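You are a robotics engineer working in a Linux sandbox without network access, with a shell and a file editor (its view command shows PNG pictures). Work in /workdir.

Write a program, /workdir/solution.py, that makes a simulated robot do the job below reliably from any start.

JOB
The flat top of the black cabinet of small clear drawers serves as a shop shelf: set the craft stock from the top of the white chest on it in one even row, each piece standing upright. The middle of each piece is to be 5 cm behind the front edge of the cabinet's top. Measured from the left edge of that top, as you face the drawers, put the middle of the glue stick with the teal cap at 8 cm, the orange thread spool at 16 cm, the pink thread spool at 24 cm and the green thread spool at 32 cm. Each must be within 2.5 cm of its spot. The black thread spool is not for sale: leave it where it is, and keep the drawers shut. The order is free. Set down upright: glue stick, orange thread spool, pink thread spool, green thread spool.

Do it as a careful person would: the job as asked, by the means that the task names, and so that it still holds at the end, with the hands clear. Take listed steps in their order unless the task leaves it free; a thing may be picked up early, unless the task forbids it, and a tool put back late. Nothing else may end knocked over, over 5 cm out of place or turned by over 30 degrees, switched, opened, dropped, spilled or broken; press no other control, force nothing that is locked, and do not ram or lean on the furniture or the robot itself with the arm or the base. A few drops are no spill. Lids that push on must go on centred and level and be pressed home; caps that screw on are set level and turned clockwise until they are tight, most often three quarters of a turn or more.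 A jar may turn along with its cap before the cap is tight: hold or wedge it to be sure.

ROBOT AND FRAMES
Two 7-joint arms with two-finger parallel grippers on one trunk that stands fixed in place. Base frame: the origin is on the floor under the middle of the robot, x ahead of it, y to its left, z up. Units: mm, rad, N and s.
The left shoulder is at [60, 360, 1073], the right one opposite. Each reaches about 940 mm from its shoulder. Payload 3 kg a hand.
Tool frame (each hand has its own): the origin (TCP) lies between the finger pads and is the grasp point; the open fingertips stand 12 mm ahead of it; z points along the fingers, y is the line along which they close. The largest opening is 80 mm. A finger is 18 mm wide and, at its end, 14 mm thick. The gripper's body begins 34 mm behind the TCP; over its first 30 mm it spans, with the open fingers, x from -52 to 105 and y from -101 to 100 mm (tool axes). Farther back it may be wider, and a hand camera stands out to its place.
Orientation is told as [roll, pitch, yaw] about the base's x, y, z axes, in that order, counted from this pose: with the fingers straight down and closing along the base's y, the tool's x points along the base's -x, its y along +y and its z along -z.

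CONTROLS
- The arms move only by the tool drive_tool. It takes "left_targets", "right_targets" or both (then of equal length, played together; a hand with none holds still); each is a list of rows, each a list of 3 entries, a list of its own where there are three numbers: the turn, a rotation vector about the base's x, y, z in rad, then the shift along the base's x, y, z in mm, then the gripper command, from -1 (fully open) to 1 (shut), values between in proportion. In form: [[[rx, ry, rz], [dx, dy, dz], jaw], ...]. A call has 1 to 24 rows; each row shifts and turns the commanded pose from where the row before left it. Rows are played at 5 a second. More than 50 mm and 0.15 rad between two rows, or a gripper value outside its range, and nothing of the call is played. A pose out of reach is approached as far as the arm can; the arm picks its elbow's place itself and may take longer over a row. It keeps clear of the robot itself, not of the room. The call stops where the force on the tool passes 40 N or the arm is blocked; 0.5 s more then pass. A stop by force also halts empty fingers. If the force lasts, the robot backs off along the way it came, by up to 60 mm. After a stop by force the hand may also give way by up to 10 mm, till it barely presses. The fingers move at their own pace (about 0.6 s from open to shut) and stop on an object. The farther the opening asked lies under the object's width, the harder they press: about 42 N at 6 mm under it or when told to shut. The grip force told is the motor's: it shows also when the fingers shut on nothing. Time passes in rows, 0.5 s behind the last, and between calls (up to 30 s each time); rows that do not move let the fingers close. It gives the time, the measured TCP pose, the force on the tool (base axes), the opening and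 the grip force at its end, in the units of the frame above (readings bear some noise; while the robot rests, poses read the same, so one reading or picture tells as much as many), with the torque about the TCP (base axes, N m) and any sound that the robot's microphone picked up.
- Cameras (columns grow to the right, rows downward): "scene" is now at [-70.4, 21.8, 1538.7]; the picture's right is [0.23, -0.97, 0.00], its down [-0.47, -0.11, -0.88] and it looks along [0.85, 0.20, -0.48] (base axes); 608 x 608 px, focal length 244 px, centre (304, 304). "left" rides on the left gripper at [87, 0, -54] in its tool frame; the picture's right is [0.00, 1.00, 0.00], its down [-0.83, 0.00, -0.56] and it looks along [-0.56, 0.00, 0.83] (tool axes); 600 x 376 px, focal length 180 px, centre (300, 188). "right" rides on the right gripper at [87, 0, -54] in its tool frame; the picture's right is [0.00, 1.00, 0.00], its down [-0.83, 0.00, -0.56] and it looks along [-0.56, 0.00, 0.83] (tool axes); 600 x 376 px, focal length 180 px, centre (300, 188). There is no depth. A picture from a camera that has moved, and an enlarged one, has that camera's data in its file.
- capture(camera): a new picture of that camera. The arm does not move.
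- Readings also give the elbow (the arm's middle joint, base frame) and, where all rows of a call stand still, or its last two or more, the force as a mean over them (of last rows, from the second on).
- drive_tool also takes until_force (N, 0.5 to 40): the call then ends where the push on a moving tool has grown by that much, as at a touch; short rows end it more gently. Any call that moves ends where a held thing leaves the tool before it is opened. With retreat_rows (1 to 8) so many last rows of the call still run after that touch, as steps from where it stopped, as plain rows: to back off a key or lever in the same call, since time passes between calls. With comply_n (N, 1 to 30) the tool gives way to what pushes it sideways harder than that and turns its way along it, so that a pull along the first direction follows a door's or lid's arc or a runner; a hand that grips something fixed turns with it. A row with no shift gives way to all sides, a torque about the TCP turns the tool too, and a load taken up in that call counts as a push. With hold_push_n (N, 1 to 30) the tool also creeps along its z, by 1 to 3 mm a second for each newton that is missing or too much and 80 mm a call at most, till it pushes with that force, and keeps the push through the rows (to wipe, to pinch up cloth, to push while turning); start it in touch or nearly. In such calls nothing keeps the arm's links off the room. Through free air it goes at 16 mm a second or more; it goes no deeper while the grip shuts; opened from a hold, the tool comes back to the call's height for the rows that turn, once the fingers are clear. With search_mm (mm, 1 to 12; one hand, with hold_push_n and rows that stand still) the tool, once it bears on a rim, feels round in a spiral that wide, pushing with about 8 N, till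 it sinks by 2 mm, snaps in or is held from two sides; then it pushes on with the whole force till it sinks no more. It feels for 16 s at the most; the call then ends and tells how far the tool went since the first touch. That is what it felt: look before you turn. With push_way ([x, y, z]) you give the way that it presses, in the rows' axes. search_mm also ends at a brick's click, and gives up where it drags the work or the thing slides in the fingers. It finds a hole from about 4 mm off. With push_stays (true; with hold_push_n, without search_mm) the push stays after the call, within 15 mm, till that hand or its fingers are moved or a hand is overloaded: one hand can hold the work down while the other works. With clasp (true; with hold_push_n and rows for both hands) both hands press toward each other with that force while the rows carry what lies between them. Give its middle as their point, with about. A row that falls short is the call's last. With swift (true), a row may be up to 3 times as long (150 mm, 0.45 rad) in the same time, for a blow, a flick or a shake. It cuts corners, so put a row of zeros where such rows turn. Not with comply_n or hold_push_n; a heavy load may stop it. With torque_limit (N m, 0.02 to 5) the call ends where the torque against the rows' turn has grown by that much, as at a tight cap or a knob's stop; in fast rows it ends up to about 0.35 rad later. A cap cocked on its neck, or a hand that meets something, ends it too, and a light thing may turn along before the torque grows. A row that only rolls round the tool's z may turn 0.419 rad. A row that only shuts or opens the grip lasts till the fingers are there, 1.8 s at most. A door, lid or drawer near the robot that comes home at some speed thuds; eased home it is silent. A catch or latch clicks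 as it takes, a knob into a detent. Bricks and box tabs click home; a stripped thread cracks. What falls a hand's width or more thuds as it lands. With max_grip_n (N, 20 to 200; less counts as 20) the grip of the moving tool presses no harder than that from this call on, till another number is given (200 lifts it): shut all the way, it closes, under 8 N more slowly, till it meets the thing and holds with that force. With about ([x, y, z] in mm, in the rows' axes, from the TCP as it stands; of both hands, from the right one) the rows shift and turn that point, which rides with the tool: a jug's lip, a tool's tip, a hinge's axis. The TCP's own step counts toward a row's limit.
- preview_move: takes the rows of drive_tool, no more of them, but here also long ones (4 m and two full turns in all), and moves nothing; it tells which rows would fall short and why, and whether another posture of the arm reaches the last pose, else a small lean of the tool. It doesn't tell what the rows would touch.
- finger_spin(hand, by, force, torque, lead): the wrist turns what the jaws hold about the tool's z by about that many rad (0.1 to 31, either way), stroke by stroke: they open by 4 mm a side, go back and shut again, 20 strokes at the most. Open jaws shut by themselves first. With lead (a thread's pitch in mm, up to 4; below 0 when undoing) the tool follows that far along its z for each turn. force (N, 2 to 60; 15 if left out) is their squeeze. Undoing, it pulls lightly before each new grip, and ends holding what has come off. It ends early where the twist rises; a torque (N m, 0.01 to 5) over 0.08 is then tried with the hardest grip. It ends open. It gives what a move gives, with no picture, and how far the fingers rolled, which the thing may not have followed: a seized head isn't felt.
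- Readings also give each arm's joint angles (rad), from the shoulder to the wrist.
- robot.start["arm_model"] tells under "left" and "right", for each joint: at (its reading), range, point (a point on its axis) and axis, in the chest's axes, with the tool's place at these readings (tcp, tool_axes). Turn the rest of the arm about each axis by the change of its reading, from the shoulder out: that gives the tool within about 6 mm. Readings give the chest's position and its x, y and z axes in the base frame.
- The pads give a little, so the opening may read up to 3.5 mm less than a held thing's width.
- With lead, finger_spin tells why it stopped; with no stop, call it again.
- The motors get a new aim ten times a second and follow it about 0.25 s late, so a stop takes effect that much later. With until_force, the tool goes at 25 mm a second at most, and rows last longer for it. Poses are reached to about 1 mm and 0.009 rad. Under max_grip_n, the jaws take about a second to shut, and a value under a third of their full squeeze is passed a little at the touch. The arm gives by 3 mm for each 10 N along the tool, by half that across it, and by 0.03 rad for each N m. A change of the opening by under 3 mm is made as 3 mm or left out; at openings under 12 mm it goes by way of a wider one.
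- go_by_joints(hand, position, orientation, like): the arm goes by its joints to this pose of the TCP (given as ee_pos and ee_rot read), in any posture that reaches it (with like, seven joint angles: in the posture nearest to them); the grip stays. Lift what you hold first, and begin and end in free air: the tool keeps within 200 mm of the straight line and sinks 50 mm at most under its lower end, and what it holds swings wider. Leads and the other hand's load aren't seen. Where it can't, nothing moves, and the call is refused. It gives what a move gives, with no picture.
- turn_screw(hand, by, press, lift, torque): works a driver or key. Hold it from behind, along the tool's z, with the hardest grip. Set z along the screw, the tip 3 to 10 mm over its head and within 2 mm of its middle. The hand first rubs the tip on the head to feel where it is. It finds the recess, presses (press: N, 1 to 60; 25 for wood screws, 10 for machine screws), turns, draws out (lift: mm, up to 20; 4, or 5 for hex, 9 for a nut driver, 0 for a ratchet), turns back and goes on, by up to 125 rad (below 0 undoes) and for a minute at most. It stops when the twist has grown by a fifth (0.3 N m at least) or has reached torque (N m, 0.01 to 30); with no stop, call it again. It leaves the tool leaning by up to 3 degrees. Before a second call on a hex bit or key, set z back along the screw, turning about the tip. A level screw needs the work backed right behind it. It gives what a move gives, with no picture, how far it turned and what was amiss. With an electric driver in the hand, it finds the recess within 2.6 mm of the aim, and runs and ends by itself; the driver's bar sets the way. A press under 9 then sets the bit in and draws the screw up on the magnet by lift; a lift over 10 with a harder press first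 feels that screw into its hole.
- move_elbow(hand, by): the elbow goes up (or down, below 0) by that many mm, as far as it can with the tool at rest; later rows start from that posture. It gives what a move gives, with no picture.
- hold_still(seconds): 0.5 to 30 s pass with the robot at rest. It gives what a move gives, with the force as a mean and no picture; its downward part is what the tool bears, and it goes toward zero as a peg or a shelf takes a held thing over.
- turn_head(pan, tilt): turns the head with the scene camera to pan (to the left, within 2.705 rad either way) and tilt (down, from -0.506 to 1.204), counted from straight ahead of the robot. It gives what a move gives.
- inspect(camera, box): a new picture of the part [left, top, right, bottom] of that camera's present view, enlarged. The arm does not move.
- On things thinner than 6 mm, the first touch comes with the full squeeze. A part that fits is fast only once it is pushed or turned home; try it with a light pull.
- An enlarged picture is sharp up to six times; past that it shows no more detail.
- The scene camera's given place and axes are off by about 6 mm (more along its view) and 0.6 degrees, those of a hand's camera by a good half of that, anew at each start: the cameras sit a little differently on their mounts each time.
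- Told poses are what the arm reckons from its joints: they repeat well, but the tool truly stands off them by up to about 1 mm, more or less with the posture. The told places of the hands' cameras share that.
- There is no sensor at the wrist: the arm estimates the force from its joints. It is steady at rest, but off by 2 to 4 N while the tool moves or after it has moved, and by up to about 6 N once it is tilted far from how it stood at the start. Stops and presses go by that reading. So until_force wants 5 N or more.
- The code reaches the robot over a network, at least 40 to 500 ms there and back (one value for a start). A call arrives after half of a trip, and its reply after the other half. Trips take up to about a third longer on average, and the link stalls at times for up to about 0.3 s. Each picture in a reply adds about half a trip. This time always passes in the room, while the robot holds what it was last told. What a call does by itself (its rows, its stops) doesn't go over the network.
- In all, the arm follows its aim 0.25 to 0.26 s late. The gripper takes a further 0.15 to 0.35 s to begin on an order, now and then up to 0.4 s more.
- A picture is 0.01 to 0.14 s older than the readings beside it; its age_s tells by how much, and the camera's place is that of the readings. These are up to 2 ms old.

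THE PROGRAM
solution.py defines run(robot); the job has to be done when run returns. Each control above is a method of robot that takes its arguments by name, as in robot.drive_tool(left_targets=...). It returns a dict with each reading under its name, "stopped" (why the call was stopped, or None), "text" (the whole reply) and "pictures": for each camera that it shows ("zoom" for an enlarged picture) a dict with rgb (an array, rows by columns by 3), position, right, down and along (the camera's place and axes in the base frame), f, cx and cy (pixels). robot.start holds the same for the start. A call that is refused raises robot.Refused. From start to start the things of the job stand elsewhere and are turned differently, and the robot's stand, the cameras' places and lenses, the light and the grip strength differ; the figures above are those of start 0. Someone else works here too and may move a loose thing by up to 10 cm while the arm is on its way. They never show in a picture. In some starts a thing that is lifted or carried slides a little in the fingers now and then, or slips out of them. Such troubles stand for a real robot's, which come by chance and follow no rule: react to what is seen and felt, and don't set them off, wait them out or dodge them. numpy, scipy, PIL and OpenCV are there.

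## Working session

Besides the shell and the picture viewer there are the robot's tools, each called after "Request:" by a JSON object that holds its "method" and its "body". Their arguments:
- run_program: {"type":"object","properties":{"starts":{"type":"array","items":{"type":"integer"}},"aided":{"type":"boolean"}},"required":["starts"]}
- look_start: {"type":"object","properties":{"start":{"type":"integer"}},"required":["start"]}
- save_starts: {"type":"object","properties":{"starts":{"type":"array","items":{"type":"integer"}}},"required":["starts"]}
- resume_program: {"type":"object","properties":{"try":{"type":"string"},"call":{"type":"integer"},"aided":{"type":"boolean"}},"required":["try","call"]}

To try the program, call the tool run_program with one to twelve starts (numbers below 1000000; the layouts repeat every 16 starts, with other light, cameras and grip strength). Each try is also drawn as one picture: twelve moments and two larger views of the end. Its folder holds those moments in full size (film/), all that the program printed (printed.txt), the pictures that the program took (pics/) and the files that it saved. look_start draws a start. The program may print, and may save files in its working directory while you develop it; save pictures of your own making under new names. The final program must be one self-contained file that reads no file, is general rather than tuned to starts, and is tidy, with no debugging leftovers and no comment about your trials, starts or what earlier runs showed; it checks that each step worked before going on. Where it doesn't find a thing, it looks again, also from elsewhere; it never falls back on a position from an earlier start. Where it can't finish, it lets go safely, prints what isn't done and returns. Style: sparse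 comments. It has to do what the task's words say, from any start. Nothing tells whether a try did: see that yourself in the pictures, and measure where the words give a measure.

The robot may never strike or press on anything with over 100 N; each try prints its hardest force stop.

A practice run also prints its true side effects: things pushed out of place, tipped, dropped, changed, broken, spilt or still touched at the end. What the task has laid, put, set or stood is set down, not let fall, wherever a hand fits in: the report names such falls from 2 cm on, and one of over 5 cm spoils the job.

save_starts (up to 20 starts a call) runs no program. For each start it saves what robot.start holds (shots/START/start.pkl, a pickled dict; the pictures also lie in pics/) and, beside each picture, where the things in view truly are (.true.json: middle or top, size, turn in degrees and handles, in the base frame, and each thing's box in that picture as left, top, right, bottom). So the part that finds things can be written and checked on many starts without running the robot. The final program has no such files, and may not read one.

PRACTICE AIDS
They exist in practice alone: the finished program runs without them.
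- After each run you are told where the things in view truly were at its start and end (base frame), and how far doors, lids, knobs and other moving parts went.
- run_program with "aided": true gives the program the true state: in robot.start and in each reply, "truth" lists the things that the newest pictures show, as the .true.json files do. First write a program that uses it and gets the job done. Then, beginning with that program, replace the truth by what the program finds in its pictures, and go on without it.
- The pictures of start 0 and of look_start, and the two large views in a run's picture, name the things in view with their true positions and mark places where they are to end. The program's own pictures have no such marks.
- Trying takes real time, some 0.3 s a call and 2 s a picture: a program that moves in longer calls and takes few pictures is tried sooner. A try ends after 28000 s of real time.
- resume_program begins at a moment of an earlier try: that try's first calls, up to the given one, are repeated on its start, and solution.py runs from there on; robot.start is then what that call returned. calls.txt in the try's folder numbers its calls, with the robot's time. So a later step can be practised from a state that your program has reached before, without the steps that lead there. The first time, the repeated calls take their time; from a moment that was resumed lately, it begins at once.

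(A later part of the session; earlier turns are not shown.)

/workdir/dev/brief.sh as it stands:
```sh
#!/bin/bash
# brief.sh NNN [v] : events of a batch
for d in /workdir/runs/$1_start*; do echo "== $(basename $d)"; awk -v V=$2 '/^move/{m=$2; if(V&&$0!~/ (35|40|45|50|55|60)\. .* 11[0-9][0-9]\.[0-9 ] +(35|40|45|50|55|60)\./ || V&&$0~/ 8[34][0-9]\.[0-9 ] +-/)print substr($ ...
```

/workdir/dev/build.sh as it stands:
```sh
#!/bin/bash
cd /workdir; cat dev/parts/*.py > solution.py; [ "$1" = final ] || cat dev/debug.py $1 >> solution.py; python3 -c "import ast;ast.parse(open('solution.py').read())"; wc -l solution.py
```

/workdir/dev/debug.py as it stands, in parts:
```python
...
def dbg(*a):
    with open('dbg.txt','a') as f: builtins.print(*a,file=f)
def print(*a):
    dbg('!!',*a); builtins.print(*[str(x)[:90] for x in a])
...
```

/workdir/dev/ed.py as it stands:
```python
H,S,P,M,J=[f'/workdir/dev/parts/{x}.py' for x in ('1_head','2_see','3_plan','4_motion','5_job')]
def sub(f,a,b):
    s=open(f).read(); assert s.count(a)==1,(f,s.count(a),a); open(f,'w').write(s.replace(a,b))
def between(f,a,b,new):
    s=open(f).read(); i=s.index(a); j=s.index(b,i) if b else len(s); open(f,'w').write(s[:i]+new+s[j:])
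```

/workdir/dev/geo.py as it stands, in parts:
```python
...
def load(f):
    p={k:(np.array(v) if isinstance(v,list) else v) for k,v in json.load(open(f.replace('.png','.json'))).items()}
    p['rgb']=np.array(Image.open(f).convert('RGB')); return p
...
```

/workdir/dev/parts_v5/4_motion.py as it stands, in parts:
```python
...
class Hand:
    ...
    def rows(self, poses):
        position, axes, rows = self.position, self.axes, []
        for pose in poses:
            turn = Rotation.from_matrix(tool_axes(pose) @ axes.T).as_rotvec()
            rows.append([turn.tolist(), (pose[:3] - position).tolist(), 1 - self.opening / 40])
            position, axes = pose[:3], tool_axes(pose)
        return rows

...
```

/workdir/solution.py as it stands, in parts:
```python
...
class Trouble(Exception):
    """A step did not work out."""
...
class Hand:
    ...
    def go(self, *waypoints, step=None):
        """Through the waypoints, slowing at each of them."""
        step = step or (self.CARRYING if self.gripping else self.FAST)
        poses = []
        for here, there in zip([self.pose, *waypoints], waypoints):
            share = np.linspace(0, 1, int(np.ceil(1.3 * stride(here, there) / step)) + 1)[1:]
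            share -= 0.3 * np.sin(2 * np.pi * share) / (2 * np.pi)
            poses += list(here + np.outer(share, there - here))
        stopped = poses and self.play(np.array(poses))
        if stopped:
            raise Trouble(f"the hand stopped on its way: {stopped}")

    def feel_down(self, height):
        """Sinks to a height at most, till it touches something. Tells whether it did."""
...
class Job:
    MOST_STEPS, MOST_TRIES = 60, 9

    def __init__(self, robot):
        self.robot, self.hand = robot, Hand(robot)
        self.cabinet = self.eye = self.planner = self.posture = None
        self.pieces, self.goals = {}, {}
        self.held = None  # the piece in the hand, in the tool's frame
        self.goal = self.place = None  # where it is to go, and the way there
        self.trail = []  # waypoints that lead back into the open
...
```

```bash
cd /workdir; dev/brief.sh 040; grep -v "^  look\|^  route\|^  touch" runs/040_start64/dbg.txt | sed 's/  */ /g; s/ thread spool//; s/\.[0-9]* / /g; s/\.[0-9]*\]/]/g' | cut -c1-220; grep -h "^survey" runs/040_start{67,57}/dbg.txt | sed 's/.*bla/bla/'
```

```text
== 040_start57
== 040_start64
green STOP stopped in row 11 (left hand): the held thing left the [751 129 961 44 2] 0 
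!! the green has shifted
green STOP stopped in row 18 (left hand): the held thing left the [ 700 128 1162 55 15 ]
green STOP stopped in row 14 (left hand): the held thing left the [687 233 864 13 79] 25.2
!! the green left the fingers
!! the green has shifted
green STOP stopped in row 13 (left hand): the held thing left the [709 150 870 32 70] 0 
green STOP stopped in row 6 (left hand): the held thing left the t [684 233 865 4 57] 32.6
!! the green left the fingers
!! the green has shifted
== 040_start67
cabinet [ 832 450 1118] -0 mount [ 85 1 -55]
cabinet [ 828 448 1120] -0 mount [ 85 1 -55]
survey gre [732 117 841] [ 0 0 100] | pin [572 174 841] [ 0 0 100] | ora [591 335 841] [ 0 0 100] | glu [622 409 865] [ 0 0 100] | bla [609 29 841] [ 0 0 100] |
move green room 14 14 [730 117 846 45 15 ] [ 874 128 1146 45 -15 ] t34
 STOP stopped in row 11 (left hand): the held thing left the tool; the commanded pose is now the measured one [751 129 961 44 2] 0 [ 0 0 -0 1 -1 0 -1]
!! the hand stopped on its way: stopped in row 11 (left hand): the held thing left the tool; the commanded pose is now the measured one
survey gre [765 134 834] [97 23 0] | pin [572 174 841] [ 0 0 100] | ora [591 335 841] [ 0 0 100] | glu [622 409 865] [ 0 0 100] | bla [609 29 841] [ 0 0 100] |
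move pink room 14 14 [570 174 846 45 15 ] [ 874 208 1146 45 -7] t81
move orange room 14 14 [590 334 846 45 30 ] [ 875 288 1146 45 0 ] t130
 RESET [-0 -0 0 2 0 0 -3] [ 0 -0 -0 2 -0 0 -2] [ 567 270 1239 30 -0 ]
move glue stick room 18 14 [620 408 876 55 30 ] [ 876 367 1176 55 22] t178
move green room 5 9 [766 134 840 -15 193] [665 259 840 -15 0 ] t220
!! the green has shifted
move green room 6 14 [761 135 839 -35 185] [ 871 126 1146 55 15 ] t244
 STOP stopped in row 18 (left hand): the held thing left the tool; the commanded pose is now the measured one [ 700 128 1162 55 15 ] 0 [ 1 0 -0 2 -1 0 -1]
!! the hand stopped on its way: stopped in row 18 (left hand): the held thing left the tool; the commanded pose is now the measured one
survey gre [743 149 834] [-74 67 0] | pin [ 876 206 1141] [ 0 0 100] | ora [ 877 286 1141] [ 0 0 100] | glu [ 878 367 1165] [ 0 0 100] | bla [609 29 841] [ 0 0 100] |
move green room 7 10 [742 147 839 50 47] [667 262 839 0 90 ] t298
 RESET [ 1 -0 -0 2 -0 0 -2] [ 0 -0 -0 2 -0 0 -2] [ 567 270 1240 29 -0 ]
 STOP stopped in row 14 (left hand): the held thing left the tool; the commanded pose is now the measured one [687 233 864 13 79] 25 [ 0 0 0 1 -0 0 -1]
!! the hand stopped on its way: stopped in row 14 (left hand): the held thing left the tool; the commanded pose is now the measured one
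survey pin [ 876 206 1141] [ 0 0 100] | ora [ 878 285 1141] [ 0 0 100] | glu [ 878 366 1165] [ 0 0 100] | bla [610 29 841] [ 0 0 100] |
!! the green left the fingers
survey gre [699 213 834] [ 97 -24 0] | pin [ 876 206 1141] [ 0 0 100] | ora [ 877 286 1141] [ 0 0 100] | glu [ 878 366 1165] [ 0 0 100] | bla [609 29 841] [ 0 0 100] |
move green room 9 9 [702 213 840 10 165] [664 259 840 10 0 ] t386
!! the green has shifted
move green room 5 14 [695 216 839 -35 162 ] [ 871 126 1146 55 15 ] t415
 STOP stopped in row 13 (left hand): the held thing left the tool; the commanded pose is now the measured one [709 150 870 32 70] 0 [ 0 0 -0 1 -0 1 -1]
!! the hand stopped on its way: stopped in row 13 (left hand): the held thing left the tool; the commanded pose is now the measured one
survey gre [721 169 834] [27 96 -0] | pin [ 876 206 1141] [ 0 0 100] | ora [ 878 286 1141] [ 0 0 100] | glu [ 878 367 1165] [ 0 0 100] | bla [609 29 841] [ 0 0 100] |
move green room 9 11 [720 169 840 15 -15] [667 260 840 0 90 ] t461
 STOP stopped in row 6 (left hand): the held thing left the tool; the commanded pose is now the measured one [684 233 865 4 57] 32 [ 0 0 -0 1 0 0 -2]
!! the hand stopped on its way: stopped in row 6 (left hand): the held thing left the tool; the commanded pose is now the measured one
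survey pin [ 875 206 1141] [ 0 0 100] | ora [ 877 286 1141] [ 0 0 100] | glu [ 878 366 1165] [ 0 0 100] | bla [609 29 841] [ 0 0 100] |
!! the green left the fingers
survey gre [690 223 834] [ 72 -70 0] | pin [ 876 206 1141] [ 0 0 100] | ora [ 877 286 1141] [ 0 0 100] | glu [ 878 367 1165] [ 0 0 100] | bla [609 29 841] [ 0 0 100] |
move green room 9 9 [693 221 840 15 135] [664 259 840 15 0 ] t544
!! the green has shifted
move green room 6 14 [687 228 839 -35 137] [ 871 126 1146 55 15 ] t570
move none t623
survey gre [ 875 127 1141] [ 0 0 100] | pin [ 876 206 1141] [ 0 0 100] | ora [ 878 286 1141] [ 0 0 100] | glu [ 878 367 1165] [ 0 0 100] | bla [609 28 841] [ 0 0 100] |
move none t637
bla [573.1  29.  839.4] [  0.   0. 100.] |
bla [575.6  29.  839.4] [  0.   0. 100.] |
bla [577.2 -22.8 844.5] [  0.   0. 100.] |
bla [576.7 -17.8 844.5] [  0.   0. 100.] |
```

```bash
cd /workdir; python3 - <<'E'
import json
L=json.load(open('runs/040_start64/log.json'))
for k,l in enumerate(L):
    if 300<l['clock']<375 or 462<l['clock']<535: print(k,round(l['clock']),[round(x) for x in l['pose']],l['width'])
E
awk '$2>315 && $2<350 || $2>478 && $2<505' runs/040_start64/calls.txt | tr '\n' ';'; echo; grep -h "STOP.*held thing" runs/0[23]*/dbg.txt | sed 's/.*measured one//; s/\] \[.*//; s/  */ /g' | awk '{s=$0; sub(/.*\] /,"",s)} {print}' | sed 's/\[[^[]*$//' | tail -32
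```

```text
39 320 [742, 147, 959, 50, 48] 72.2
40 322 [743, 150, 899, 50, 48] 72.2
41 324 [743, 149, 839, 50, 48] 72.2
42 339 [639, 390, 1060, 24, 0] 0.0
43 344 [636, 110, 1059, 24, 0] 0.0
44 348 [737, 249, 1250, 55, 0] 0.0
45 364 [667, 262, 907, 0, 90] 0.0
46 374 [639, 390, 1060, 24, 0] 52.2
57 475 [721, 170, 960, 15, -16] 72.0
58 477 [720, 170, 900, 15, -16] 72.0
59 479 [722, 170, 840, 15, -16] 72.0
60 497 [639, 390, 1060, 24, 0] 0.0
61 501 [636, 110, 1060, 23, 0] 0.0
62 506 [737, 249, 1250, 55, 0] 0.0
63 523 [667, 260, 906, 0, 90] 0.0
64 533 [638, 390, 1060, 24, 0] 52.4
162 316.7 s drive_tool;163 319.8 s drive_tool;164 320.1 s capture;165 321.8 s drive_tool;166 322.0 s capture;167 324.4 s drive_tool;168 324.6 s capture;169 326.6 s drive_tool;170 327.3 s preview_move;171 330.8 s drive_tool;172 332.9 s drive_tool;173 337.1 s drive_tool;174 339.4 s drive_tool;175 339.7 s capture;176 340.0 s inspect;177 343.5 s drive_tool;178 343.7 s capture;179 344.1 s inspect;180 346.8 s drive_tool;181 348.5 s drive_tool;182 348.7 s capture;183 349.0 s inspect;243 479.3 s drive_tool;244 479.5 s capture;245 481.6 s drive_tool;246 482.4 s preview_move;247 486.2 s drive_tool;248 487.9 s drive_tool;249 490.0 s drive_tool;250 491.4 s move_elbow;251 494.8 s drive_tool;252 497.1 s drive_tool;253 497.3 s capture;254 497.6 s inspect;255 501.1 s drive_tool;256 501.4 s capture;257 501.8 s inspect;258 504.5 s drive_tool;
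 [ 654.3 247.7 1117.9 33.1 -0.2] 0.0 
 [690.9 289. 866.8 0. 157.4] 0.0 
 [699.3 199.9 920.4 44.9 -3.8] 0.0 
 [ 802. 241. 1161.3 44.8 -7.5] 0.0 
 [ 733.2 232.5 1053. 41.5 -0.4] 0.0 
 [750.7 226.7 960.1 27.4 75.3] 0.0 
 [ 751.4 161. 1090. 44.8 -14.7] 0.0 
 [ 696.1 180.5 1053.1 41.2 4.6] 0.0 
 [731.8 117.9 872.9 45.2 9.4] 0.0 
 [759.1 124.2 941.1 -14.7 194.9] 0.0 
 [ 687.9 226.2 1115. -4.3 58.2] 0.0 
 [ 749.5 81. 1093.2 35.3 -16.6] 0.0 
 [ 750.6 160.9 1165.3 45. -15.1] 0.0 
 [698.7 337. 903.8 55.2 35.5] 0.0 
 [702.8 364.5 931.6 20.1 27.2] 0.0 
 [669.5 248.2 901.4 15.1 74.7] 0.0 
 [736.4 295.4 866.8 29. 11.1] 0.0 
 [750.8 209. 939.1 45. 11.6] 0.0 
 [ 646.6 198.2 1127. 27.2 0. ] 0.0 
 [728.2 374.9 900.3 55. 24. ] 0.0 
 [734. 239.3 957.4 -22.4 155.4] 7.2 
 [676.8 276.6 865.4 -4.9 108.6] 28.7 
 [673.6 240.6 868.2 -15. 159.4] 0.0 
 [753. 160.7 993.9 45.2 -0.6] 0.0 
 [678.6 194.8 864.6 10. 54.4] 0.0 
 [ 753.6 160.7 1161.4 44.9 0.1] 0.0 
 [800.6 318.4 959.1 54.6 35.2] 0.0 
 [711. 325.9 902.2 35.9 75.9] 0.0 
 [655. 359.3 902.3 -29.3 179.3] 0.0 
 [657.7 365.1 893.1 -30. 182.2] 0.0 
 [ 749.8 161.3 1145.4 44.5 -13.2] 0.0 
 [ 752.1 320.5 1045.4 55. 22.2] 0.0 
```

```bash
cd /workdir; python3 - <<'E'
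import glob,re,collections
tot=collections.Counter(); rows=[]
for f in sorted(glob.glob('runs/0[234]*/dbg.txt')):
    ev=[]; cur=None
    for l in open(f):
        if l.startswith('move') and 'none' not in l:
            v=[[float(x) for x in re.findall(r'-?\d+\.?\d*',g)] for g in re.findall(r'\[([^\]]*)\]',l)]
            if len(v)<2: continue
            kind='C' if v[1][2]<950 else ('L' if v[0][2]<843 else 'o'); cur=[kind,'',False]; ev.append(cur)
        elif cur and l.lstrip().startswith(('route','touch')): cur[2]=True
        elif cur and 'STOP' in l and 'held thing' in l: cur[1]='!'
        elif cur and 'DROP' in l: cur[1]='d'
    s=' '.join(k+x for k,x,c in ev if c or x)
    if 'C' in s or '!' in s: rows.append(f.split('/')[1].replace('_start',':')+' '+s)
print('\n'.join(rows))
E
```

```text
020:0 od o od od od o C
020:3 od od o od o od C L L
020:4 od od od od o L C! C!
021:0 od od od o L C L
021:5 od od od o od o C L
021:8 od od od od L C
023:10 od o od od od o C L
023:4 od od od o od C o C! C o
023:8 od od o od o od C o C L o
023:9 od od od o od o L C o
024:36 o! o o o o L
024:38 o o o! o C L! C L! C L
024:39 o o! o o
025:32 o!
029:32 o! o o o C! C! L
031:43 o! o! o o! C! C! C! C L C o
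031:46 o o! o o L!
032:46 o o o o!
033:10 od od od o od o C L C L
033:14 od od od od o L L C! C! L! L
033:5 Ld L Ld L od Ld L C L
034:49 o o! o o C! C o! C C o
034:54 o o o o!
035:2 C C C
035:54 C C L
036:54 C
036:6 C
036:7 C
037:3 C L
037:6 C L C L
037:7 C C C L! C L! L! L
038:61 o! o o! o L L
040:64 o! o o o L! C! L! C! L
```

```bash
cd /workdir/dev; python3 - <<'E'
from ed import *
sub(M,'''        if stopped:
            raise Trouble(f"the hand stopped on its way: {stopped}")
''','''        if stopped:
            self.readings = self.robot.hold_still(seconds=0.5)  # the fingers may still be closing
            raise Trouble(f"the hand stopped on its way: {stopped}")
''')
sub(J,'''MOST_STEPS, MOST_TRIES = 60, 9''','''MOST_STEPS, MOST_TRIES = 80, 15''')
E
./build.sh final; awk 'length>100{print FILENAME": "FNR}' parts/*.py; rm -rf parts_v6; cp -r parts parts_v6; python3 -m pyflakes ../solution.py 2>&1 | head
```

```text
1449 solution.py
python3.13: No module named pyflakes
```

Request:
{"method": "run_program", "body": {"starts": [75,76,77,78,79,80,81,82,83,84]}}

```text
start 75: the program ran to its end; ended at 216 s after 140 calls; force stops 0; side effects: none; picture: runs/041_start75/film.png
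truly, at the start (base frame, mm): glue stick middle [697.0, 360.0, 861.0], turned -90.0 degrees; button cabinet top top [908.0, 200.0, 1120.0], turned -90.0 degrees; thread spool middle [578.0, 308.0, 841.0], turned 19.0 degrees; thread spool middle [602.0, 104.0, 841.0], turned -48.0 degrees; thread spool middle [719.0, 83.0, 841.0], turned 52.0 degrees; part-used ball of yarn middle [820.0, -10.0, 1561.0], turned 50.0 degrees
truly, at the end (base frame, mm): glue stick middle [877.0, 319.0, 1161.0], turned -105.0 degrees; button cabinet top top [908.0, 200.0, 1120.0], turned -90.0 degrees; thread spool middle [877.0, 240.0, 1141.0], turned -18.0 degrees; thread spool middle [879.0, 161.0, 1141.0], turned -78.0 degrees; thread spool middle [876.0, 79.0, 1141.0], turned -1.0 degrees; glue stick cap middle [877.0, 319.0, 1200.0], turned -105.0 degrees; top second button cabinet drawer middle [903.0, 248.0, 1068.0], slid to 0.0 (shut 0.0, open 125.0); top third button cabinet drawer middle [903.0, 151.0, 1068.0], slid to 0.0 (shut 0.0, open 125.0); top left button cabinet drawer middle [903.0, 345.0, 1068.0], slid to 0.0 (shut 0.0, open 125.0); second second button cabinet drawer middle [903.0, 248.0, 995.0], slid to 0.0 (shut 0.0, open 125.0); second third button cabinet drawer middle [903.0, 151.0, 995.0], slid to 0.0 (shut 0.0, open 125.0); top right button cabinet drawer middle [903.0, 54.0, 1068.0], slid to 0.0 (shut 0.0, open 125.0); second left button cabinet drawer middle [903.0, 345.0, 995.0], slid to 0.0 (shut 0.0, open 125.0); second right button cabinet drawer middle [903.0, 54.0, 995.0], slid to 0.0 (shut 0.0, open 125.0); third second button cabinet drawer middle [903.0, 248.0, 922.0], slid to 0.0 (shut 0.0, open 125.0); third third button cabinet drawer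 middle [903.0, 151.0, 922.0], slid to 0.0 (shut 0.0, open 125.0)
truly, parts that move: pattern book front half turns from 0 (shut) to 180 (open) degrees: -0 at the start, -0 to -0 on the way, -0 at the end; top third button cabinet drawer slides from 0 (shut) to 125 (open) mm: 0 at the start, 0 to 0 on the way, 0 at the end; top second button cabinet drawer slides from 0 (shut) to 125 (open) mm: 0 at the start, 0 to 0 on the way, 0 at the end; top left button cabinet drawer slides from 0 (shut) to 125 (open) mm: 0 at the start, 0 to 0 on the way, 0 at the end; top right button cabinet drawer slides from 0 (shut) to 125 (open) mm: 0 at the start, 0 to 0 on the way, 0 at the end; second second button cabinet drawer slides from 0 (shut) to 125 (open) mm: 0 at the start, 0 to 0 on the way, 0 at the end; second third button cabinet drawer slides from 0 (shut) to 125 (open) mm: 0 at the start, 0 to 0 on the way, 0 at the end; second left button cabinet drawer slides from 0 (shut) to 125 (open) mm: 0 at the start, 0 to 0 on the way, 0 at the end

start 76: the program ran to its end; ended at 259 s after 144 calls; force stops 0; side effects: none; picture: runs/041_start76/film.png
truly, at the start (base frame, mm): glue stick middle [648.0, 333.0, 861.0], turned -90.0 degrees; button cabinet top top [908.0, 200.0, 1120.0], turned -90.0 degrees; thread spool middle [617.0, 244.0, 841.0], turned 95.0 degrees; thread spool middle [615.0, 125.0, 841.0], turned -3.0 degrees; thread spool middle [585.0, 34.0, 841.0], turned -153.0 degrees; part-used ball of yarn middle [820.0, -10.0, 1561.0], turned 50.0 degrees
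truly, at the end (base frame, mm): glue stick middle [876.0, 320.0, 1161.0], turned -105.0 degrees; button cabinet top top [908.0, 200.0, 1120.0], turned -90.0 degrees; thread spool middle [877.0, 239.0, 1141.0], turned 73.0 degrees; thread spool middle [876.0, 161.0, 1141.0], turned -33.0 degrees; thread spool middle [876.0, 79.0, 1141.0], turned -175.0 degrees; glue stick cap middle [876.0, 320.0, 1200.0], turned -105.0 degrees; top second button cabinet drawer middle [903.0, 248.0, 1068.0], slid to 0.0 (shut 0.0, open 125.0); top third button cabinet drawer middle [903.0, 151.0, 1068.0], slid to 0.0 (shut 0.0, open 125.0); top left button cabinet drawer middle [903.0, 345.0, 1068.0], slid to 0.0 (shut 0.0, open 125.0); second second button cabinet drawer middle [903.0, 248.0, 995.0], slid to 0.0 (shut 0.0, open 125.0); second third button cabinet drawer middle [903.0, 151.0, 995.0], slid to 0.0 (shut 0.0, open 125.0); top right button cabinet drawer middle [903.0, 54.0, 1068.0], slid to 0.0 (shut 0.0, open 125.0); second left button cabinet drawer middle [903.0, 345.0, 995.0], slid to 0.0 (shut 0.0, open 125.0); second right button cabinet drawer middle [903.0, 54.0, 995.0], slid to 0.0 (shut 0.0, open 125.0); third second button cabinet drawer middle [903.0, 248.0, 922.0], slid to 0.0 (shut 0.0, open 125.0); third third button cabinet drawer middle [903.0, 151.0, 922.0], slid to 0.0 (shut 0.0, open 125.0)
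truly, parts that move: pattern book front half turns from 0 (shut) to 180 (open) degrees: -0 at the start, -0 to -0 on the way, -0 at the end; top third button cabinet drawer slides from 0 (shut) to 125 (open) mm: 0 at the start, 0 to 0 on the way, 0 at the end; top second button cabinet drawer slides from 0 (shut) to 125 (open) mm: 0 at the start, 0 to 0 on the way, 0 at the end; top left button cabinet drawer slides from 0 (shut) to 125 (open) mm: 0 at the start, 0 to 0 on the way, 0 at the end; top right button cabinet drawer slides from 0 (shut) to 125 (open) mm: 0 at the start, 0 to 0 on the way, 0 at the end; second second button cabinet drawer slides from 0 (shut) to 125 (open) mm: 0 at the start, 0 to 0 on the way, 0 at the end; second third button cabinet drawer slides from 0 (shut) to 125 (open) mm: 0 at the start, 0 to 0 on the way, 0 at the end; second left button cabinet drawer slides from 0 (shut) to 125 (open) mm: 0 at the start, 0 to 0 on the way, 0 at the end

start 77: the program ran to its end; ended at 238 s after 154 calls; force stops 0; side effects: thread spool tipped; thread spool on the floor; picture: runs/041_start77/film.png
truly, at the start (base frame, mm): glue stick middle [614.0, 360.0, 861.0], turned -90.0 degrees; button cabinet top top [908.0, 200.0, 1120.0], turned -90.0 degrees; thread spool middle [703.0, 230.0, 841.0], turned -74.0 degrees; thread spool middle [686.0, 111.0, 841.0], turned -75.0 degrees; thread spool middle [770.0, 88.0, 841.0], turned 127.0 degrees
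truly, at the end (base frame, mm): glue stick middle [877.0, 321.0, 1161.0], turned -98.0 degrees; button cabinet top top [908.0, 200.0, 1120.0], turned -90.0 degrees; thread spool middle [877.0, 241.0, 1141.0], turned -96.0 degrees; thread spool middle [877.0, 161.0, 1141.0], turned -105.0 degrees; glue stick cap middle [877.0, 321.0, 1200.0], turned -98.0 degrees; top second button cabinet drawer middle [903.0, 248.0, 1068.0], slid to 0.0 (shut 0.0, open 125.0); top third button cabinet drawer middle [903.0, 151.0, 1068.0], slid to 0.0 (shut 0.0, open 125.0); top left button cabinet drawer middle [903.0, 345.0, 1068.0], slid to 0.0 (shut 0.0, open 125.0); second second button cabinet drawer middle [903.0, 248.0, 995.0], slid to 0.0 (shut 0.0, open 125.0); second third button cabinet drawer middle [903.0, 151.0, 995.0], slid to 0.0 (shut 0.0, open 125.0); top right button cabinet drawer middle [903.0, 54.0, 1068.0], slid to 0.0 (shut 0.0, open 125.0); second left button cabinet drawer middle [903.0, 345.0, 995.0], slid to 0.0 (shut 0.0, open 125.0); second right button cabinet drawer middle [903.0, 54.0, 995.0], slid to -0.0 (shut 0.0, open 125.0); third second button cabinet drawer middle [903.0, 248.0, 922.0], slid to 0.0 (shut 0.0, open 125.0); third third button cabinet drawer middle [903.0, 151.0, 922.0], slid to 0.0 (shut 0.0, open 125.0); third left button cabinet drawer middle [903.0, 345.0, 922.0], slid to 0.0 (shut 0.0, open 125.0)
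truly, parts that move: pattern book front half turns from 0 (shut) to 180 (open) degrees: -0 at the start, -0 to -0 on the way, -0 at the end; top second button cabinet drawer slides from 0 (shut) to 125 (open) mm: 0 at the start, 0 to 0 on the way, 0 at the end; top third button cabinet drawer slides from 0 (shut) to 125 (open) mm: 0 at the start, 0 to 0 on the way, 0 at the end; top left button cabinet drawer slides from 0 (shut) to 125 (open) mm: 0 at the start, 0 to 0 on the way, 0 at the end; top right button cabinet drawer slides from 0 (shut) to 125 (open) mm: 0 at the start, 0 to 0 on the way, 0 at the end; second second button cabinet drawer slides from 0 (shut) to 125 (open) mm: 0 at the start, 0 to 0 on the way, 0 at the end; second third button cabinet drawer slides from 0 (shut) to 125 (open) mm: 0 at the start, 0 to 0 on the way, 0 at the end; second left button cabinet drawer slides from 0 (shut) to 125 (open) mm: 0 at the start, 0 to 0 on the way, 0 at the end
the hand stopped on its way: stopped in row 13 (left hand): the held thing left the tool; the commanded pose is now the measured one
Not done: the green thread spool was not found.

start 78: the program ran to its end; ended at 224 s after 135 calls; force stops 0; side effects: none; picture: runs/041_start78/film.png
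truly, at the start (base frame, mm): glue stick middle [616.0, 410.0, 861.0], turned -90.0 degrees; button cabinet top top [908.0, 250.0, 1120.0], turned -90.0 degrees; thread spool middle [705.0, 313.0, 841.0], turned 175.0 degrees; thread spool middle [657.0, 160.0, 841.0], turned 151.0 degrees; thread spool middle [747.0, 113.0, 841.0], turned -48.0 degrees; glue stick cap middle [616.0, 410.0, 900.0], turned -90.0 degrees; knitting pattern book middle [875.0, 250.0, 1543.0], turned -90.0 degrees
truly, at the end (base frame, mm): glue stick middle [878.0, 369.0, 1161.0], turned -98.0 degrees; button cabinet top top [908.0, 250.0, 1120.0], turned -90.0 degrees; thread spool middle [877.0, 291.0, 1141.0], turned 131.0 degrees; thread spool middle [879.0, 210.0, 1141.0], turned 113.0 degrees; thread spool middle [878.0, 130.0, 1141.0], turned -78.0 degrees; glue stick cap middle [878.0, 369.0, 1200.0], turned -98.0 degrees; top second button cabinet drawer middle [903.0, 299.0, 1068.0], slid to 0.0 (shut 0.0, open 125.0); top third button cabinet drawer middle [903.0, 202.0, 1068.0], slid to 0.0 (shut 0.0, open 125.0); top left button cabinet drawer middle [903.0, 396.0, 1068.0], slid to 0.0 (shut 0.0, open 125.0); second second button cabinet drawer middle [903.0, 299.0, 995.0], slid to 0.0 (shut 0.0, open 125.0); second third button cabinet drawer middle [903.0, 202.0, 995.0], slid to 0.0 (shut 0.0, open 125.0); top right button cabinet drawer middle [903.0, 105.0, 1068.0], slid to 0.0 (shut 0.0, open 125.0); second left button cabinet drawer middle [903.0, 396.0, 995.0], slid to 0.0 (shut 0.0, open 125.0); second right button cabinet drawer middle [903.0, 105.0, 995.0], slid to 0.0 (shut 0.0, open 125.0); third second button cabinet drawer middle [903.0, 299.0, 922.0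], slid to 0.0 (shut 0.0, open 125.0); third third button cabinet drawer middle [903.0, 202.0, 922.0], slid to 0.0 (shut 0.0, open 125.0)
truly, parts that move: pattern book front half turns from 0 (shut) to 180 (open) degrees: -0 at the start, -0 to -0 on the way, -0 at the end; top third button cabinet drawer slides from 0 (shut) to 125 (open) mm: 0 at the start, 0 to 0 on the way, 0 at the end; top second button cabinet drawer slides from 0 (shut) to 125 (open) mm: 0 at the start, 0 to 0 on the way, 0 at the end; top left button cabinet drawer slides from 0 (shut) to 125 (open) mm: 0 at the start, 0 to 0 on the way, 0 at the end; top right button cabinet drawer slides from 0 (shut) to 125 (open) mm: 0 at the start, 0 to 0 on the way, 0 at the end; second second button cabinet drawer slides from 0 (shut) to 125 (open) mm: 0 at the start, 0 to 0 on the way, 0 at the end; second third button cabinet drawer slides from 0 (shut) to 125 (open) mm: 0 at the start, 0 to 0 on the way, 0 at the end; second left button cabinet drawer slides from 0 (shut) to 125 (open) mm: 0 at the start, 0 to 0 on the way, 0 at the end

start 79: the program ran to its end; ended at 219 s after 139 calls; force stops 0; side effects: none; picture: runs/041_start79/film.png
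truly, at the start (base frame, mm): glue stick middle [591.0, 360.0, 861.0], turned -90.0 degrees; button cabinet top top [908.0, 200.0, 1120.0], turned -90.0 degrees; thread spool middle [668.0, 275.0, 841.0], turned -112.0 degrees; thread spool middle [681.0, 122.0, 841.0], turned 49.0 degrees; thread spool middle [652.0, 38.0, 841.0], turned -96.0 degrees; part-used ball of yarn middle [820.0, -10.0, 1561.0], turned 50.0 degrees; right window sash middle [142.0, 652.0, 1540.0], turned to 0.0 degrees (shut 0.0, open 80.0)
truly, at the end (base frame, mm): glue stick middle [876.0, 319.0, 1161.0], turned -105.0 degrees; button cabinet top top [908.0, 200.0, 1120.0], turned -90.0 degrees; thread spool middle [878.0, 240.0, 1141.0], turned -179.0 degrees; thread spool middle [879.0, 159.0, 1141.0], turned 32.0 degrees; thread spool middle [878.0, 80.0, 1141.0], turned 167.0 degrees; glue stick cap middle [876.0, 319.0, 1200.0], turned -105.0 degrees; top second button cabinet drawer middle [903.0, 248.0, 1068.0], slid to 0.0 (shut 0.0, open 125.0); top third button cabinet drawer middle [903.0, 151.0, 1068.0], slid to 0.0 (shut 0.0, open 125.0); top left button cabinet drawer middle [903.0, 345.0, 1068.0], slid to 0.0 (shut 0.0, open 125.0); second second button cabinet drawer middle [903.0, 248.0, 995.0], slid to 0.0 (shut 0.0, open 125.0); second third button cabinet drawer middle [903.0, 151.0, 995.0], slid to 0.0 (shut 0.0, open 125.0); top right button cabinet drawer middle [903.0, 54.0, 1068.0], slid to 0.0 (shut 0.0, open 125.0); second left button cabinet drawer middle [903.0, 345.0, 995.0], slid to 0.0 (shut 0.0, open 125.0); second right button cabinet drawer middle [903.0, 54.0, 995.0], slid to 0.0 (shut 0.0, open 125.0); third second button cabinet drawer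 middle [903.0, 248.0, 922.0], slid to 0.0 (shut 0.0, open 125.0); third third button cabinet drawer middle [903.0, 151.0, 922.0], slid to 0.0 (shut 0.0, open 125.0)
truly, parts that move: right window sash turns from 0 (shut) to 80 (open) degrees: 0 at the start, 0 to 0 on the way, 0 at the end; pattern book front half turns from 0 (shut) to 180 (open) degrees: -0 at the start, -0 to -0 on the way, -0 at the end; top third button cabinet drawer slides from 0 (shut) to 125 (open) mm: 0 at the start, 0 to 0 on the way, 0 at the end; top second button cabinet drawer slides from 0 (shut) to 125 (open) mm: 0 at the start, 0 to 0 on the way, 0 at the end; top left button cabinet drawer slides from 0 (shut) to 125 (open) mm: 0 at the start, 0 to 0 on the way, 0 at the end; top right button cabinet drawer slides from 0 (shut) to 125 (open) mm: 0 at the start, 0 to 0 on the way, 0 at the end; second second button cabinet drawer slides from 0 (shut) to 125 (open) mm: 0 at the start, 0 to 0 on the way, 0 at the end; second third button cabinet drawer slides from 0 (shut) to 125 (open) mm: 0 at the start, 0 to 0 on the way, 0 at the end

start 80: the program ran to its end; ended at 237 s after 139 calls; force stops 0; side effects: none; picture: runs/041_start80/film.png
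truly, at the start (base frame, mm): glue stick middle [621.0, 410.0, 861.0], turned -90.0 degrees; button cabinet top top [908.0, 250.0, 1120.0], turned -90.0 degrees; thread spool middle [591.0, 336.0, 841.0], turned -107.0 degrees; thread spool middle [573.0, 175.0, 841.0], turned 176.0 degrees; thread spool middle [734.0, 119.0, 841.0], turned -27.0 degrees; right window sash middle [142.0, 702.0, 1540.0], turned to 0.0 degrees (shut 0.0, open 80.0)
truly, at the end (base frame, mm): glue stick middle [877.0, 370.0, 1161.0], turned -97.0 degrees; button cabinet top top [908.0, 250.0, 1120.0], turned -90.0 degrees; thread spool middle [877.0, 290.0, 1141.0], turned -137.0 degrees; thread spool middle [879.0, 210.0, 1141.0], turned 154.0 degrees; thread spool middle [879.0, 130.0, 1141.0], turned -57.0 degrees; glue stick cap middle [877.0, 370.0, 1200.0], turned -97.0 degrees; top second button cabinet drawer middle [903.0, 298.0, 1068.0], slid to 0.0 (shut 0.0, open 125.0); top third button cabinet drawer middle [903.0, 201.0, 1068.0], slid to 0.0 (shut 0.0, open 125.0); top left button cabinet drawer middle [903.0, 395.0, 1068.0], slid to 0.0 (shut 0.0, open 125.0); second second button cabinet drawer middle [903.0, 298.0, 995.0], slid to 0.0 (shut 0.0, open 125.0); second third button cabinet drawer middle [903.0, 201.0, 995.0], slid to 0.0 (shut 0.0, open 125.0); top right button cabinet drawer middle [903.0, 104.0, 1068.0], slid to 0.0 (shut 0.0, open 125.0); second left button cabinet drawer middle [903.0, 395.0, 995.0], slid to 0.0 (shut 0.0, open 125.0); second right button cabinet drawer middle [903.0, 104.0, 995.0], slid to 0.0 (shut 0.0, open 125.0); third second button cabinet drawer middle [903.0, 298.0, 922.0], slid to 0.0 (shut 0.0, open 125.0); third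 third button cabinet drawer middle [903.0, 201.0, 922.0], slid to 0.0 (shut 0.0, open 125.0)
truly, parts that move: right window sash turns from 0 (shut) to 80 (open) degrees: 0 at the start, 0 to 0 on the way, 0 at the end; pattern book front half turns from 0 (shut) to 180 (open) degrees: -0 at the start, -0 to -0 on the way, -0 at the end; top third button cabinet drawer slides from 0 (shut) to 125 (open) mm: 0 at the start, 0 to 0 on the way, 0 at the end; top second button cabinet drawer slides from 0 (shut) to 125 (open) mm: 0 at the start, 0 to 0 on the way, 0 at the end; top left button cabinet drawer slides from 0 (shut) to 125 (open) mm: 0 at the start, 0 to 0 on the way, 0 at the end; top right button cabinet drawer slides from 0 (shut) to 125 (open) mm: 0 at the start, 0 to 0 on the way, 0 at the end; second second button cabinet drawer slides from 0 (shut) to 125 (open) mm: 0 at the start, 0 to 0 on the way, 0 at the end; second third button cabinet drawer slides from 0 (shut) to 125 (open) mm: 0 at the start, 0 to 0 on the way, 0 at the end

start 81: the program ran to its end; ended at 211 s after 136 calls; force stops 0; side effects: none; picture: runs/041_start81/film.png
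truly, at the start (base frame, mm): glue stick middle [614.0, 360.0, 861.0], turned -90.0 degrees; button cabinet top top [908.0, 200.0, 1120.0], turned -90.0 degrees; thread spool middle [724.0, 328.0, 841.0], turned 146.0 degrees; thread spool middle [665.0, 141.0, 841.0], turned 170.0 degrees; thread spool middle [691.0, 30.0, 841.0], turned -172.0 degrees; right window sash middle [142.0, 652.0, 1540.0], turned to 0.0 degrees (shut 0.0, open 80.0)
truly, at the end (base frame, mm): glue stick middle [877.0, 320.0, 1161.0], turned -98.0 degrees; button cabinet top top [908.0, 200.0, 1120.0], turned -90.0 degrees; thread spool middle [878.0, 238.0, 1141.0], turned 123.0 degrees; thread spool middle [879.0, 159.0, 1141.0], turned 140.0 degrees; thread spool middle [879.0, 79.0, 1141.0], turned 106.0 degrees; glue stick cap middle [877.0, 320.0, 1200.0], turned -98.0 degrees; top second button cabinet drawer middle [903.0, 249.0, 1068.0], slid to 0.0 (shut 0.0, open 125.0); top third button cabinet drawer middle [903.0, 152.0, 1068.0], slid to 0.0 (shut 0.0, open 125.0); top left button cabinet drawer middle [903.0, 346.0, 1068.0], slid to 0.0 (shut 0.0, open 125.0); second second button cabinet drawer middle [903.0, 249.0, 995.0], slid to 0.0 (shut 0.0, open 125.0); second third button cabinet drawer middle [903.0, 152.0, 995.0], slid to 0.0 (shut 0.0, open 125.0); top right button cabinet drawer middle [903.0, 55.0, 1068.0], slid to 0.0 (shut 0.0, open 125.0); second left button cabinet drawer middle [903.0, 346.0, 995.0], slid to 0.0 (shut 0.0, open 125.0); second right button cabinet drawer middle [903.0, 55.0, 995.0], slid to 0.0 (shut 0.0, open 125.0); third second button cabinet drawer middle [903.0, 249.0, 922.0], slid to 0.0 (shut 0.0, open 125.0); third third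 button cabinet drawer middle [903.0, 152.0, 922.0], slid to 0.0 (shut 0.0, open 125.0)
truly, parts that move: right window sash turns from 0 (shut) to 80 (open) degrees: 0 at the start, 0 to 0 on the way, 0 at the end; pattern book front half turns from 0 (shut) to 180 (open) degrees: -0 at the start, -0 to -0 on the way, -0 at the end; top third button cabinet drawer slides from 0 (shut) to 125 (open) mm: 0 at the start, 0 to 0 on the way, 0 at the end; top second button cabinet drawer slides from 0 (shut) to 125 (open) mm: 0 at the start, 0 to 0 on the way, 0 at the end; top left button cabinet drawer slides from 0 (shut) to 125 (open) mm: 0 at the start, 0 to 0 on the way, 0 at the end; top right button cabinet drawer slides from 0 (shut) to 125 (open) mm: 0 at the start, 0 to 0 on the way, 0 at the end; second second button cabinet drawer slides from 0 (shut) to 125 (open) mm: 0 at the start, 0 to 0 on the way, 0 at the end; second third button cabinet drawer slides from 0 (shut) to 125 (open) mm: 0 at the start, 0 to 0 on the way, 0 at the end

start 82: the program ran to its end; ended at 222 s after 136 calls; force stops 0; side effects: none; picture: runs/041_start82/film.png
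truly, at the start (base frame, mm): glue stick middle [601.0, 360.0, 861.0], turned -90.0 degrees; button cabinet top top [908.0, 200.0, 1120.0], turned -90.0 degrees; thread spool middle [574.0, 270.0, 841.0], turned -103.0 degrees; thread spool middle [681.0, 82.0, 841.0], turned 77.0 degrees; thread spool middle [644.0, 33.0, 841.0], turned 0.0 degrees; right window sash middle [142.0, 652.0, 1540.0], turned to 0.0 degrees (shut 0.0, open 80.0)
truly, at the end (base frame, mm): glue stick middle [879.0, 319.0, 1161.0], turned -105.0 degrees; button cabinet top top [908.0, 200.0, 1120.0], turned -90.0 degrees; thread spool middle [879.0, 240.0, 1141.0], turned -126.0 degrees; thread spool middle [879.0, 160.0, 1141.0], turned 62.0 degrees; thread spool middle [878.0, 80.0, 1141.0], turned -38.0 degrees; glue stick cap middle [879.0, 319.0, 1200.0], turned -105.0 degrees; top second button cabinet drawer middle [903.0, 248.0, 1068.0], slid to 0.0 (shut 0.0, open 125.0); top third button cabinet drawer middle [903.0, 151.0, 1068.0], slid to 0.0 (shut 0.0, open 125.0); top left button cabinet drawer middle [903.0, 345.0, 1068.0], slid to 0.0 (shut 0.0, open 125.0); second second button cabinet drawer middle [903.0, 248.0, 995.0], slid to 0.0 (shut 0.0, open 125.0); second third button cabinet drawer middle [903.0, 151.0, 995.0], slid to 0.0 (shut 0.0, open 125.0); top right button cabinet drawer middle [903.0, 54.0, 1068.0], slid to 0.0 (shut 0.0, open 125.0); second left button cabinet drawer middle [903.0, 345.0, 995.0], slid to 0.0 (shut 0.0, open 125.0); second right button cabinet drawer middle [903.0, 54.0, 995.0], slid to 0.0 (shut 0.0, open 125.0); third second button cabinet drawer middle [903.0, 248.0, 922.0], slid to 0.0 (shut 0.0, open 125.0); third third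 button cabinet drawer middle [903.0, 151.0, 922.0], slid to 0.0 (shut 0.0, open 125.0)
truly, parts that move: right window sash turns from 0 (shut) to 80 (open) degrees: 0 at the start, 0 to 0 on the way, 0 at the end; pattern book front half turns from 0 (shut) to 180 (open) degrees: -0 at the start, -0 to -0 on the way, -0 at the end; top third button cabinet drawer slides from 0 (shut) to 125 (open) mm: 0 at the start, 0 to 0 on the way, 0 at the end; top second button cabinet drawer slides from 0 (shut) to 125 (open) mm: 0 at the start, 0 to 0 on the way, 0 at the end; top left button cabinet drawer slides from 0 (shut) to 125 (open) mm: 0 at the start, 0 to 0 on the way, 0 at the end; top right button cabinet drawer slides from 0 (shut) to 125 (open) mm: 0 at the start, 0 to 0 on the way, 0 at the end; second second button cabinet drawer slides from 0 (shut) to 125 (open) mm: 0 at the start, 0 to 0 on the way, 0 at the end; second third button cabinet drawer slides from 0 (shut) to 125 (open) mm: 0 at the start, 0 to 0 on the way, 0 at the end

start 83: the program ran to its end; ended at 368 s after 194 calls; force stops 0; side effects: none; picture: runs/041_start83/film.png
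truly, at the start (base frame, mm): glue stick middle [585.0, 410.0, 861.0], turned -90.0 degrees; button cabinet top top [908.0, 250.0, 1120.0], turned -90.0 degrees; thread spool middle [624.0, 269.0, 841.0], turned 26.0 degrees; thread spool middle [597.0, 177.0, 841.0], turned -100.0 degrees; thread spool middle [648.0, 79.0, 841.0], turned -101.0 degrees; part-used ball of yarn middle [820.0, 40.0, 1561.0], turned 50.0 degrees
truly, at the end (base frame, mm): glue stick middle [878.0, 369.0, 1161.0], turned -98.0 degrees; button cabinet top top [908.0, 250.0, 1120.0], turned -90.0 degrees; thread spool middle [878.0, 289.0, 1141.0], turned 11.0 degrees; thread spool middle [875.0, 210.0, 1141.0], turned -109.0 degrees; thread spool middle [879.0, 129.0, 1141.0], turned 109.0 degrees; glue stick cap middle [878.0, 369.0, 1200.0], turned -98.0 degrees; top second button cabinet drawer middle [903.0, 299.0, 1068.0], slid to 0.0 (shut 0.0, open 125.0); top third button cabinet drawer middle [903.0, 202.0, 1068.0], slid to 0.0 (shut 0.0, open 125.0); top left button cabinet drawer middle [903.0, 396.0, 1068.0], slid to 0.0 (shut 0.0, open 125.0); second second button cabinet drawer middle [903.0, 299.0, 995.0], slid to 0.0 (shut 0.0, open 125.0); second third button cabinet drawer middle [903.0, 202.0, 995.0], slid to 0.0 (shut 0.0, open 125.0); top right button cabinet drawer middle [903.0, 105.0, 1068.0], slid to 0.0 (shut 0.0, open 125.0); second left button cabinet drawer middle [903.0, 396.0, 995.0], slid to 0.0 (shut 0.0, open 125.0); second right button cabinet drawer middle [903.0, 105.0, 995.0], slid to 0.0 (shut 0.0, open 125.0); third second button cabinet drawer middle [903.0, 299.0, 922.0], slid to 0.0 (shut 0.0, open 125.0); third third button cabinet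 drawer middle [903.0, 202.0, 922.0], slid to 0.0 (shut 0.0, open 125.0)
truly, parts that move: pattern book front half turns from 0 (shut) to 180 (open) degrees: -0 at the start, -0 to -0 on the way, -0 at the end; top second button cabinet drawer slides from 0 (shut) to 125 (open) mm: 0 at the start, 0 to 0 on the way, 0 at the end; top third button cabinet drawer slides from 0 (shut) to 125 (open) mm: 0 at the start, 0 to 0 on the way, 0 at the end; top left button cabinet drawer slides from 0 (shut) to 125 (open) mm: 0 at the start, 0 to 0 on the way, 0 at the end; top right button cabinet drawer slides from 0 (shut) to 125 (open) mm: 0 at the start, 0 to 0 on the way, 0 at the end; second second button cabinet drawer slides from 0 (shut) to 125 (open) mm: 0 at the start, 0 to 0 on the way, 0 at the end; second third button cabinet drawer slides from 0 (shut) to 125 (open) mm: 0 at the start, 0 to 0 on the way, 0 at the end; second left button cabinet drawer slides from 0 (shut) to 125 (open) mm: 0 at the start, 0 to 0 on the way, 0 at the end
the hand stopped on its way: stopped in row 11 (left hand): the held thing left the tool; the commanded pose is now the measured one

start 84: the program ran to its end; ended at 264 s after 138 calls; force stops 0; side effects: none; picture: runs/041_start84/film.png
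truly, at the start (base frame, mm): glue stick middle [684.0, 410.0, 861.0], turned -90.0 degrees; button cabinet top top [908.0, 250.0, 1120.0], turned -90.0 degrees; thread spool middle [709.0, 357.0, 841.0], turned 90.0 degrees; thread spool middle [647.0, 189.0, 841.0], turned -180.0 degrees; thread spool middle [675.0, 116.0, 841.0], turned 14.0 degrees; knitting pattern book middle [875.0, 250.0, 1543.0], turned -90.0 degrees; pattern book front half middle [875.0, 250.0, 1549.0], turned to -0.0 degrees (shut 0.0, open 180.0)
truly, at the end (base frame, mm): glue stick middle [877.0, 371.0, 1161.0], turned -98.0 degrees; button cabinet top top [908.0, 250.0, 1120.0], turned -90.0 degrees; thread spool middle [876.0, 291.0, 1141.0], turned 15.0 degrees; thread spool middle [878.0, 211.0, 1141.0], turned 158.0 degrees; thread spool middle [876.0, 131.0, 1141.0], turned 14.0 degrees; glue stick cap middle [877.0, 371.0, 1200.0], turned -98.0 degrees; top second button cabinet drawer middle [903.0, 299.0, 1068.0], slid to 0.0 (shut 0.0, open 125.0); top third button cabinet drawer middle [903.0, 202.0, 1068.0], slid to 0.0 (shut 0.0, open 125.0); top left button cabinet drawer middle [903.0, 396.0, 1068.0], slid to 0.0 (shut 0.0, open 125.0); second second button cabinet drawer middle [903.0, 299.0, 995.0], slid to 0.0 (shut 0.0, open 125.0); second third button cabinet drawer middle [903.0, 202.0, 995.0], slid to 0.0 (shut 0.0, open 125.0); top right button cabinet drawer middle [903.0, 105.0, 1068.0], slid to 0.0 (shut 0.0, open 125.0); second left button cabinet drawer middle [903.0, 396.0, 995.0], slid to 0.0 (shut 0.0, open 125.0); second right button cabinet drawer middle [903.0, 105.0, 995.0], slid to 0.0 (shut 0.0, open 125.0); third second button cabinet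 drawer middle [903.0, 299.0, 922.0], slid to 0.0 (shut 0.0, open 125.0); third third button cabinet drawer middle [903.0, 202.0, 922.0], slid to 0.0 (shut 0.0, open 125.0)
truly, parts that move: pattern book front half turns from 0 (shut) to 180 (open) degrees: -0 at the start, -0 to -0 on the way, -0 at the end; top second button cabinet drawer slides from 0 (shut) to 125 (open) mm: 0 at the start, 0 to 0 on the way, 0 at the end; top third button cabinet drawer slides from 0 (shut) to 125 (open) mm: 0 at the start, 0 to 0 on the way, 0 at the end; top left button cabinet drawer slides from 0 (shut) to 125 (open) mm: 0 at the start, 0 to 0 on the way, 0 at the end; top right button cabinet drawer slides from 0 (shut) to 125 (open) mm: 0 at the start, 0 to 0 on the way, 0 at the end; second second button cabinet drawer slides from 0 (shut) to 125 (open) mm: 0 at the start, 0 to 0 on the way, 0 at the end; second third button cabinet drawer slides from 0 (shut) to 125 (open) mm: 0 at the start, 0 to 0 on the way, 0 at the end; second left button cabinet drawer slides from 0 (shut) to 125 (open) mm: 0 at the start, 0 to 0 on the way, 0 at the end
```

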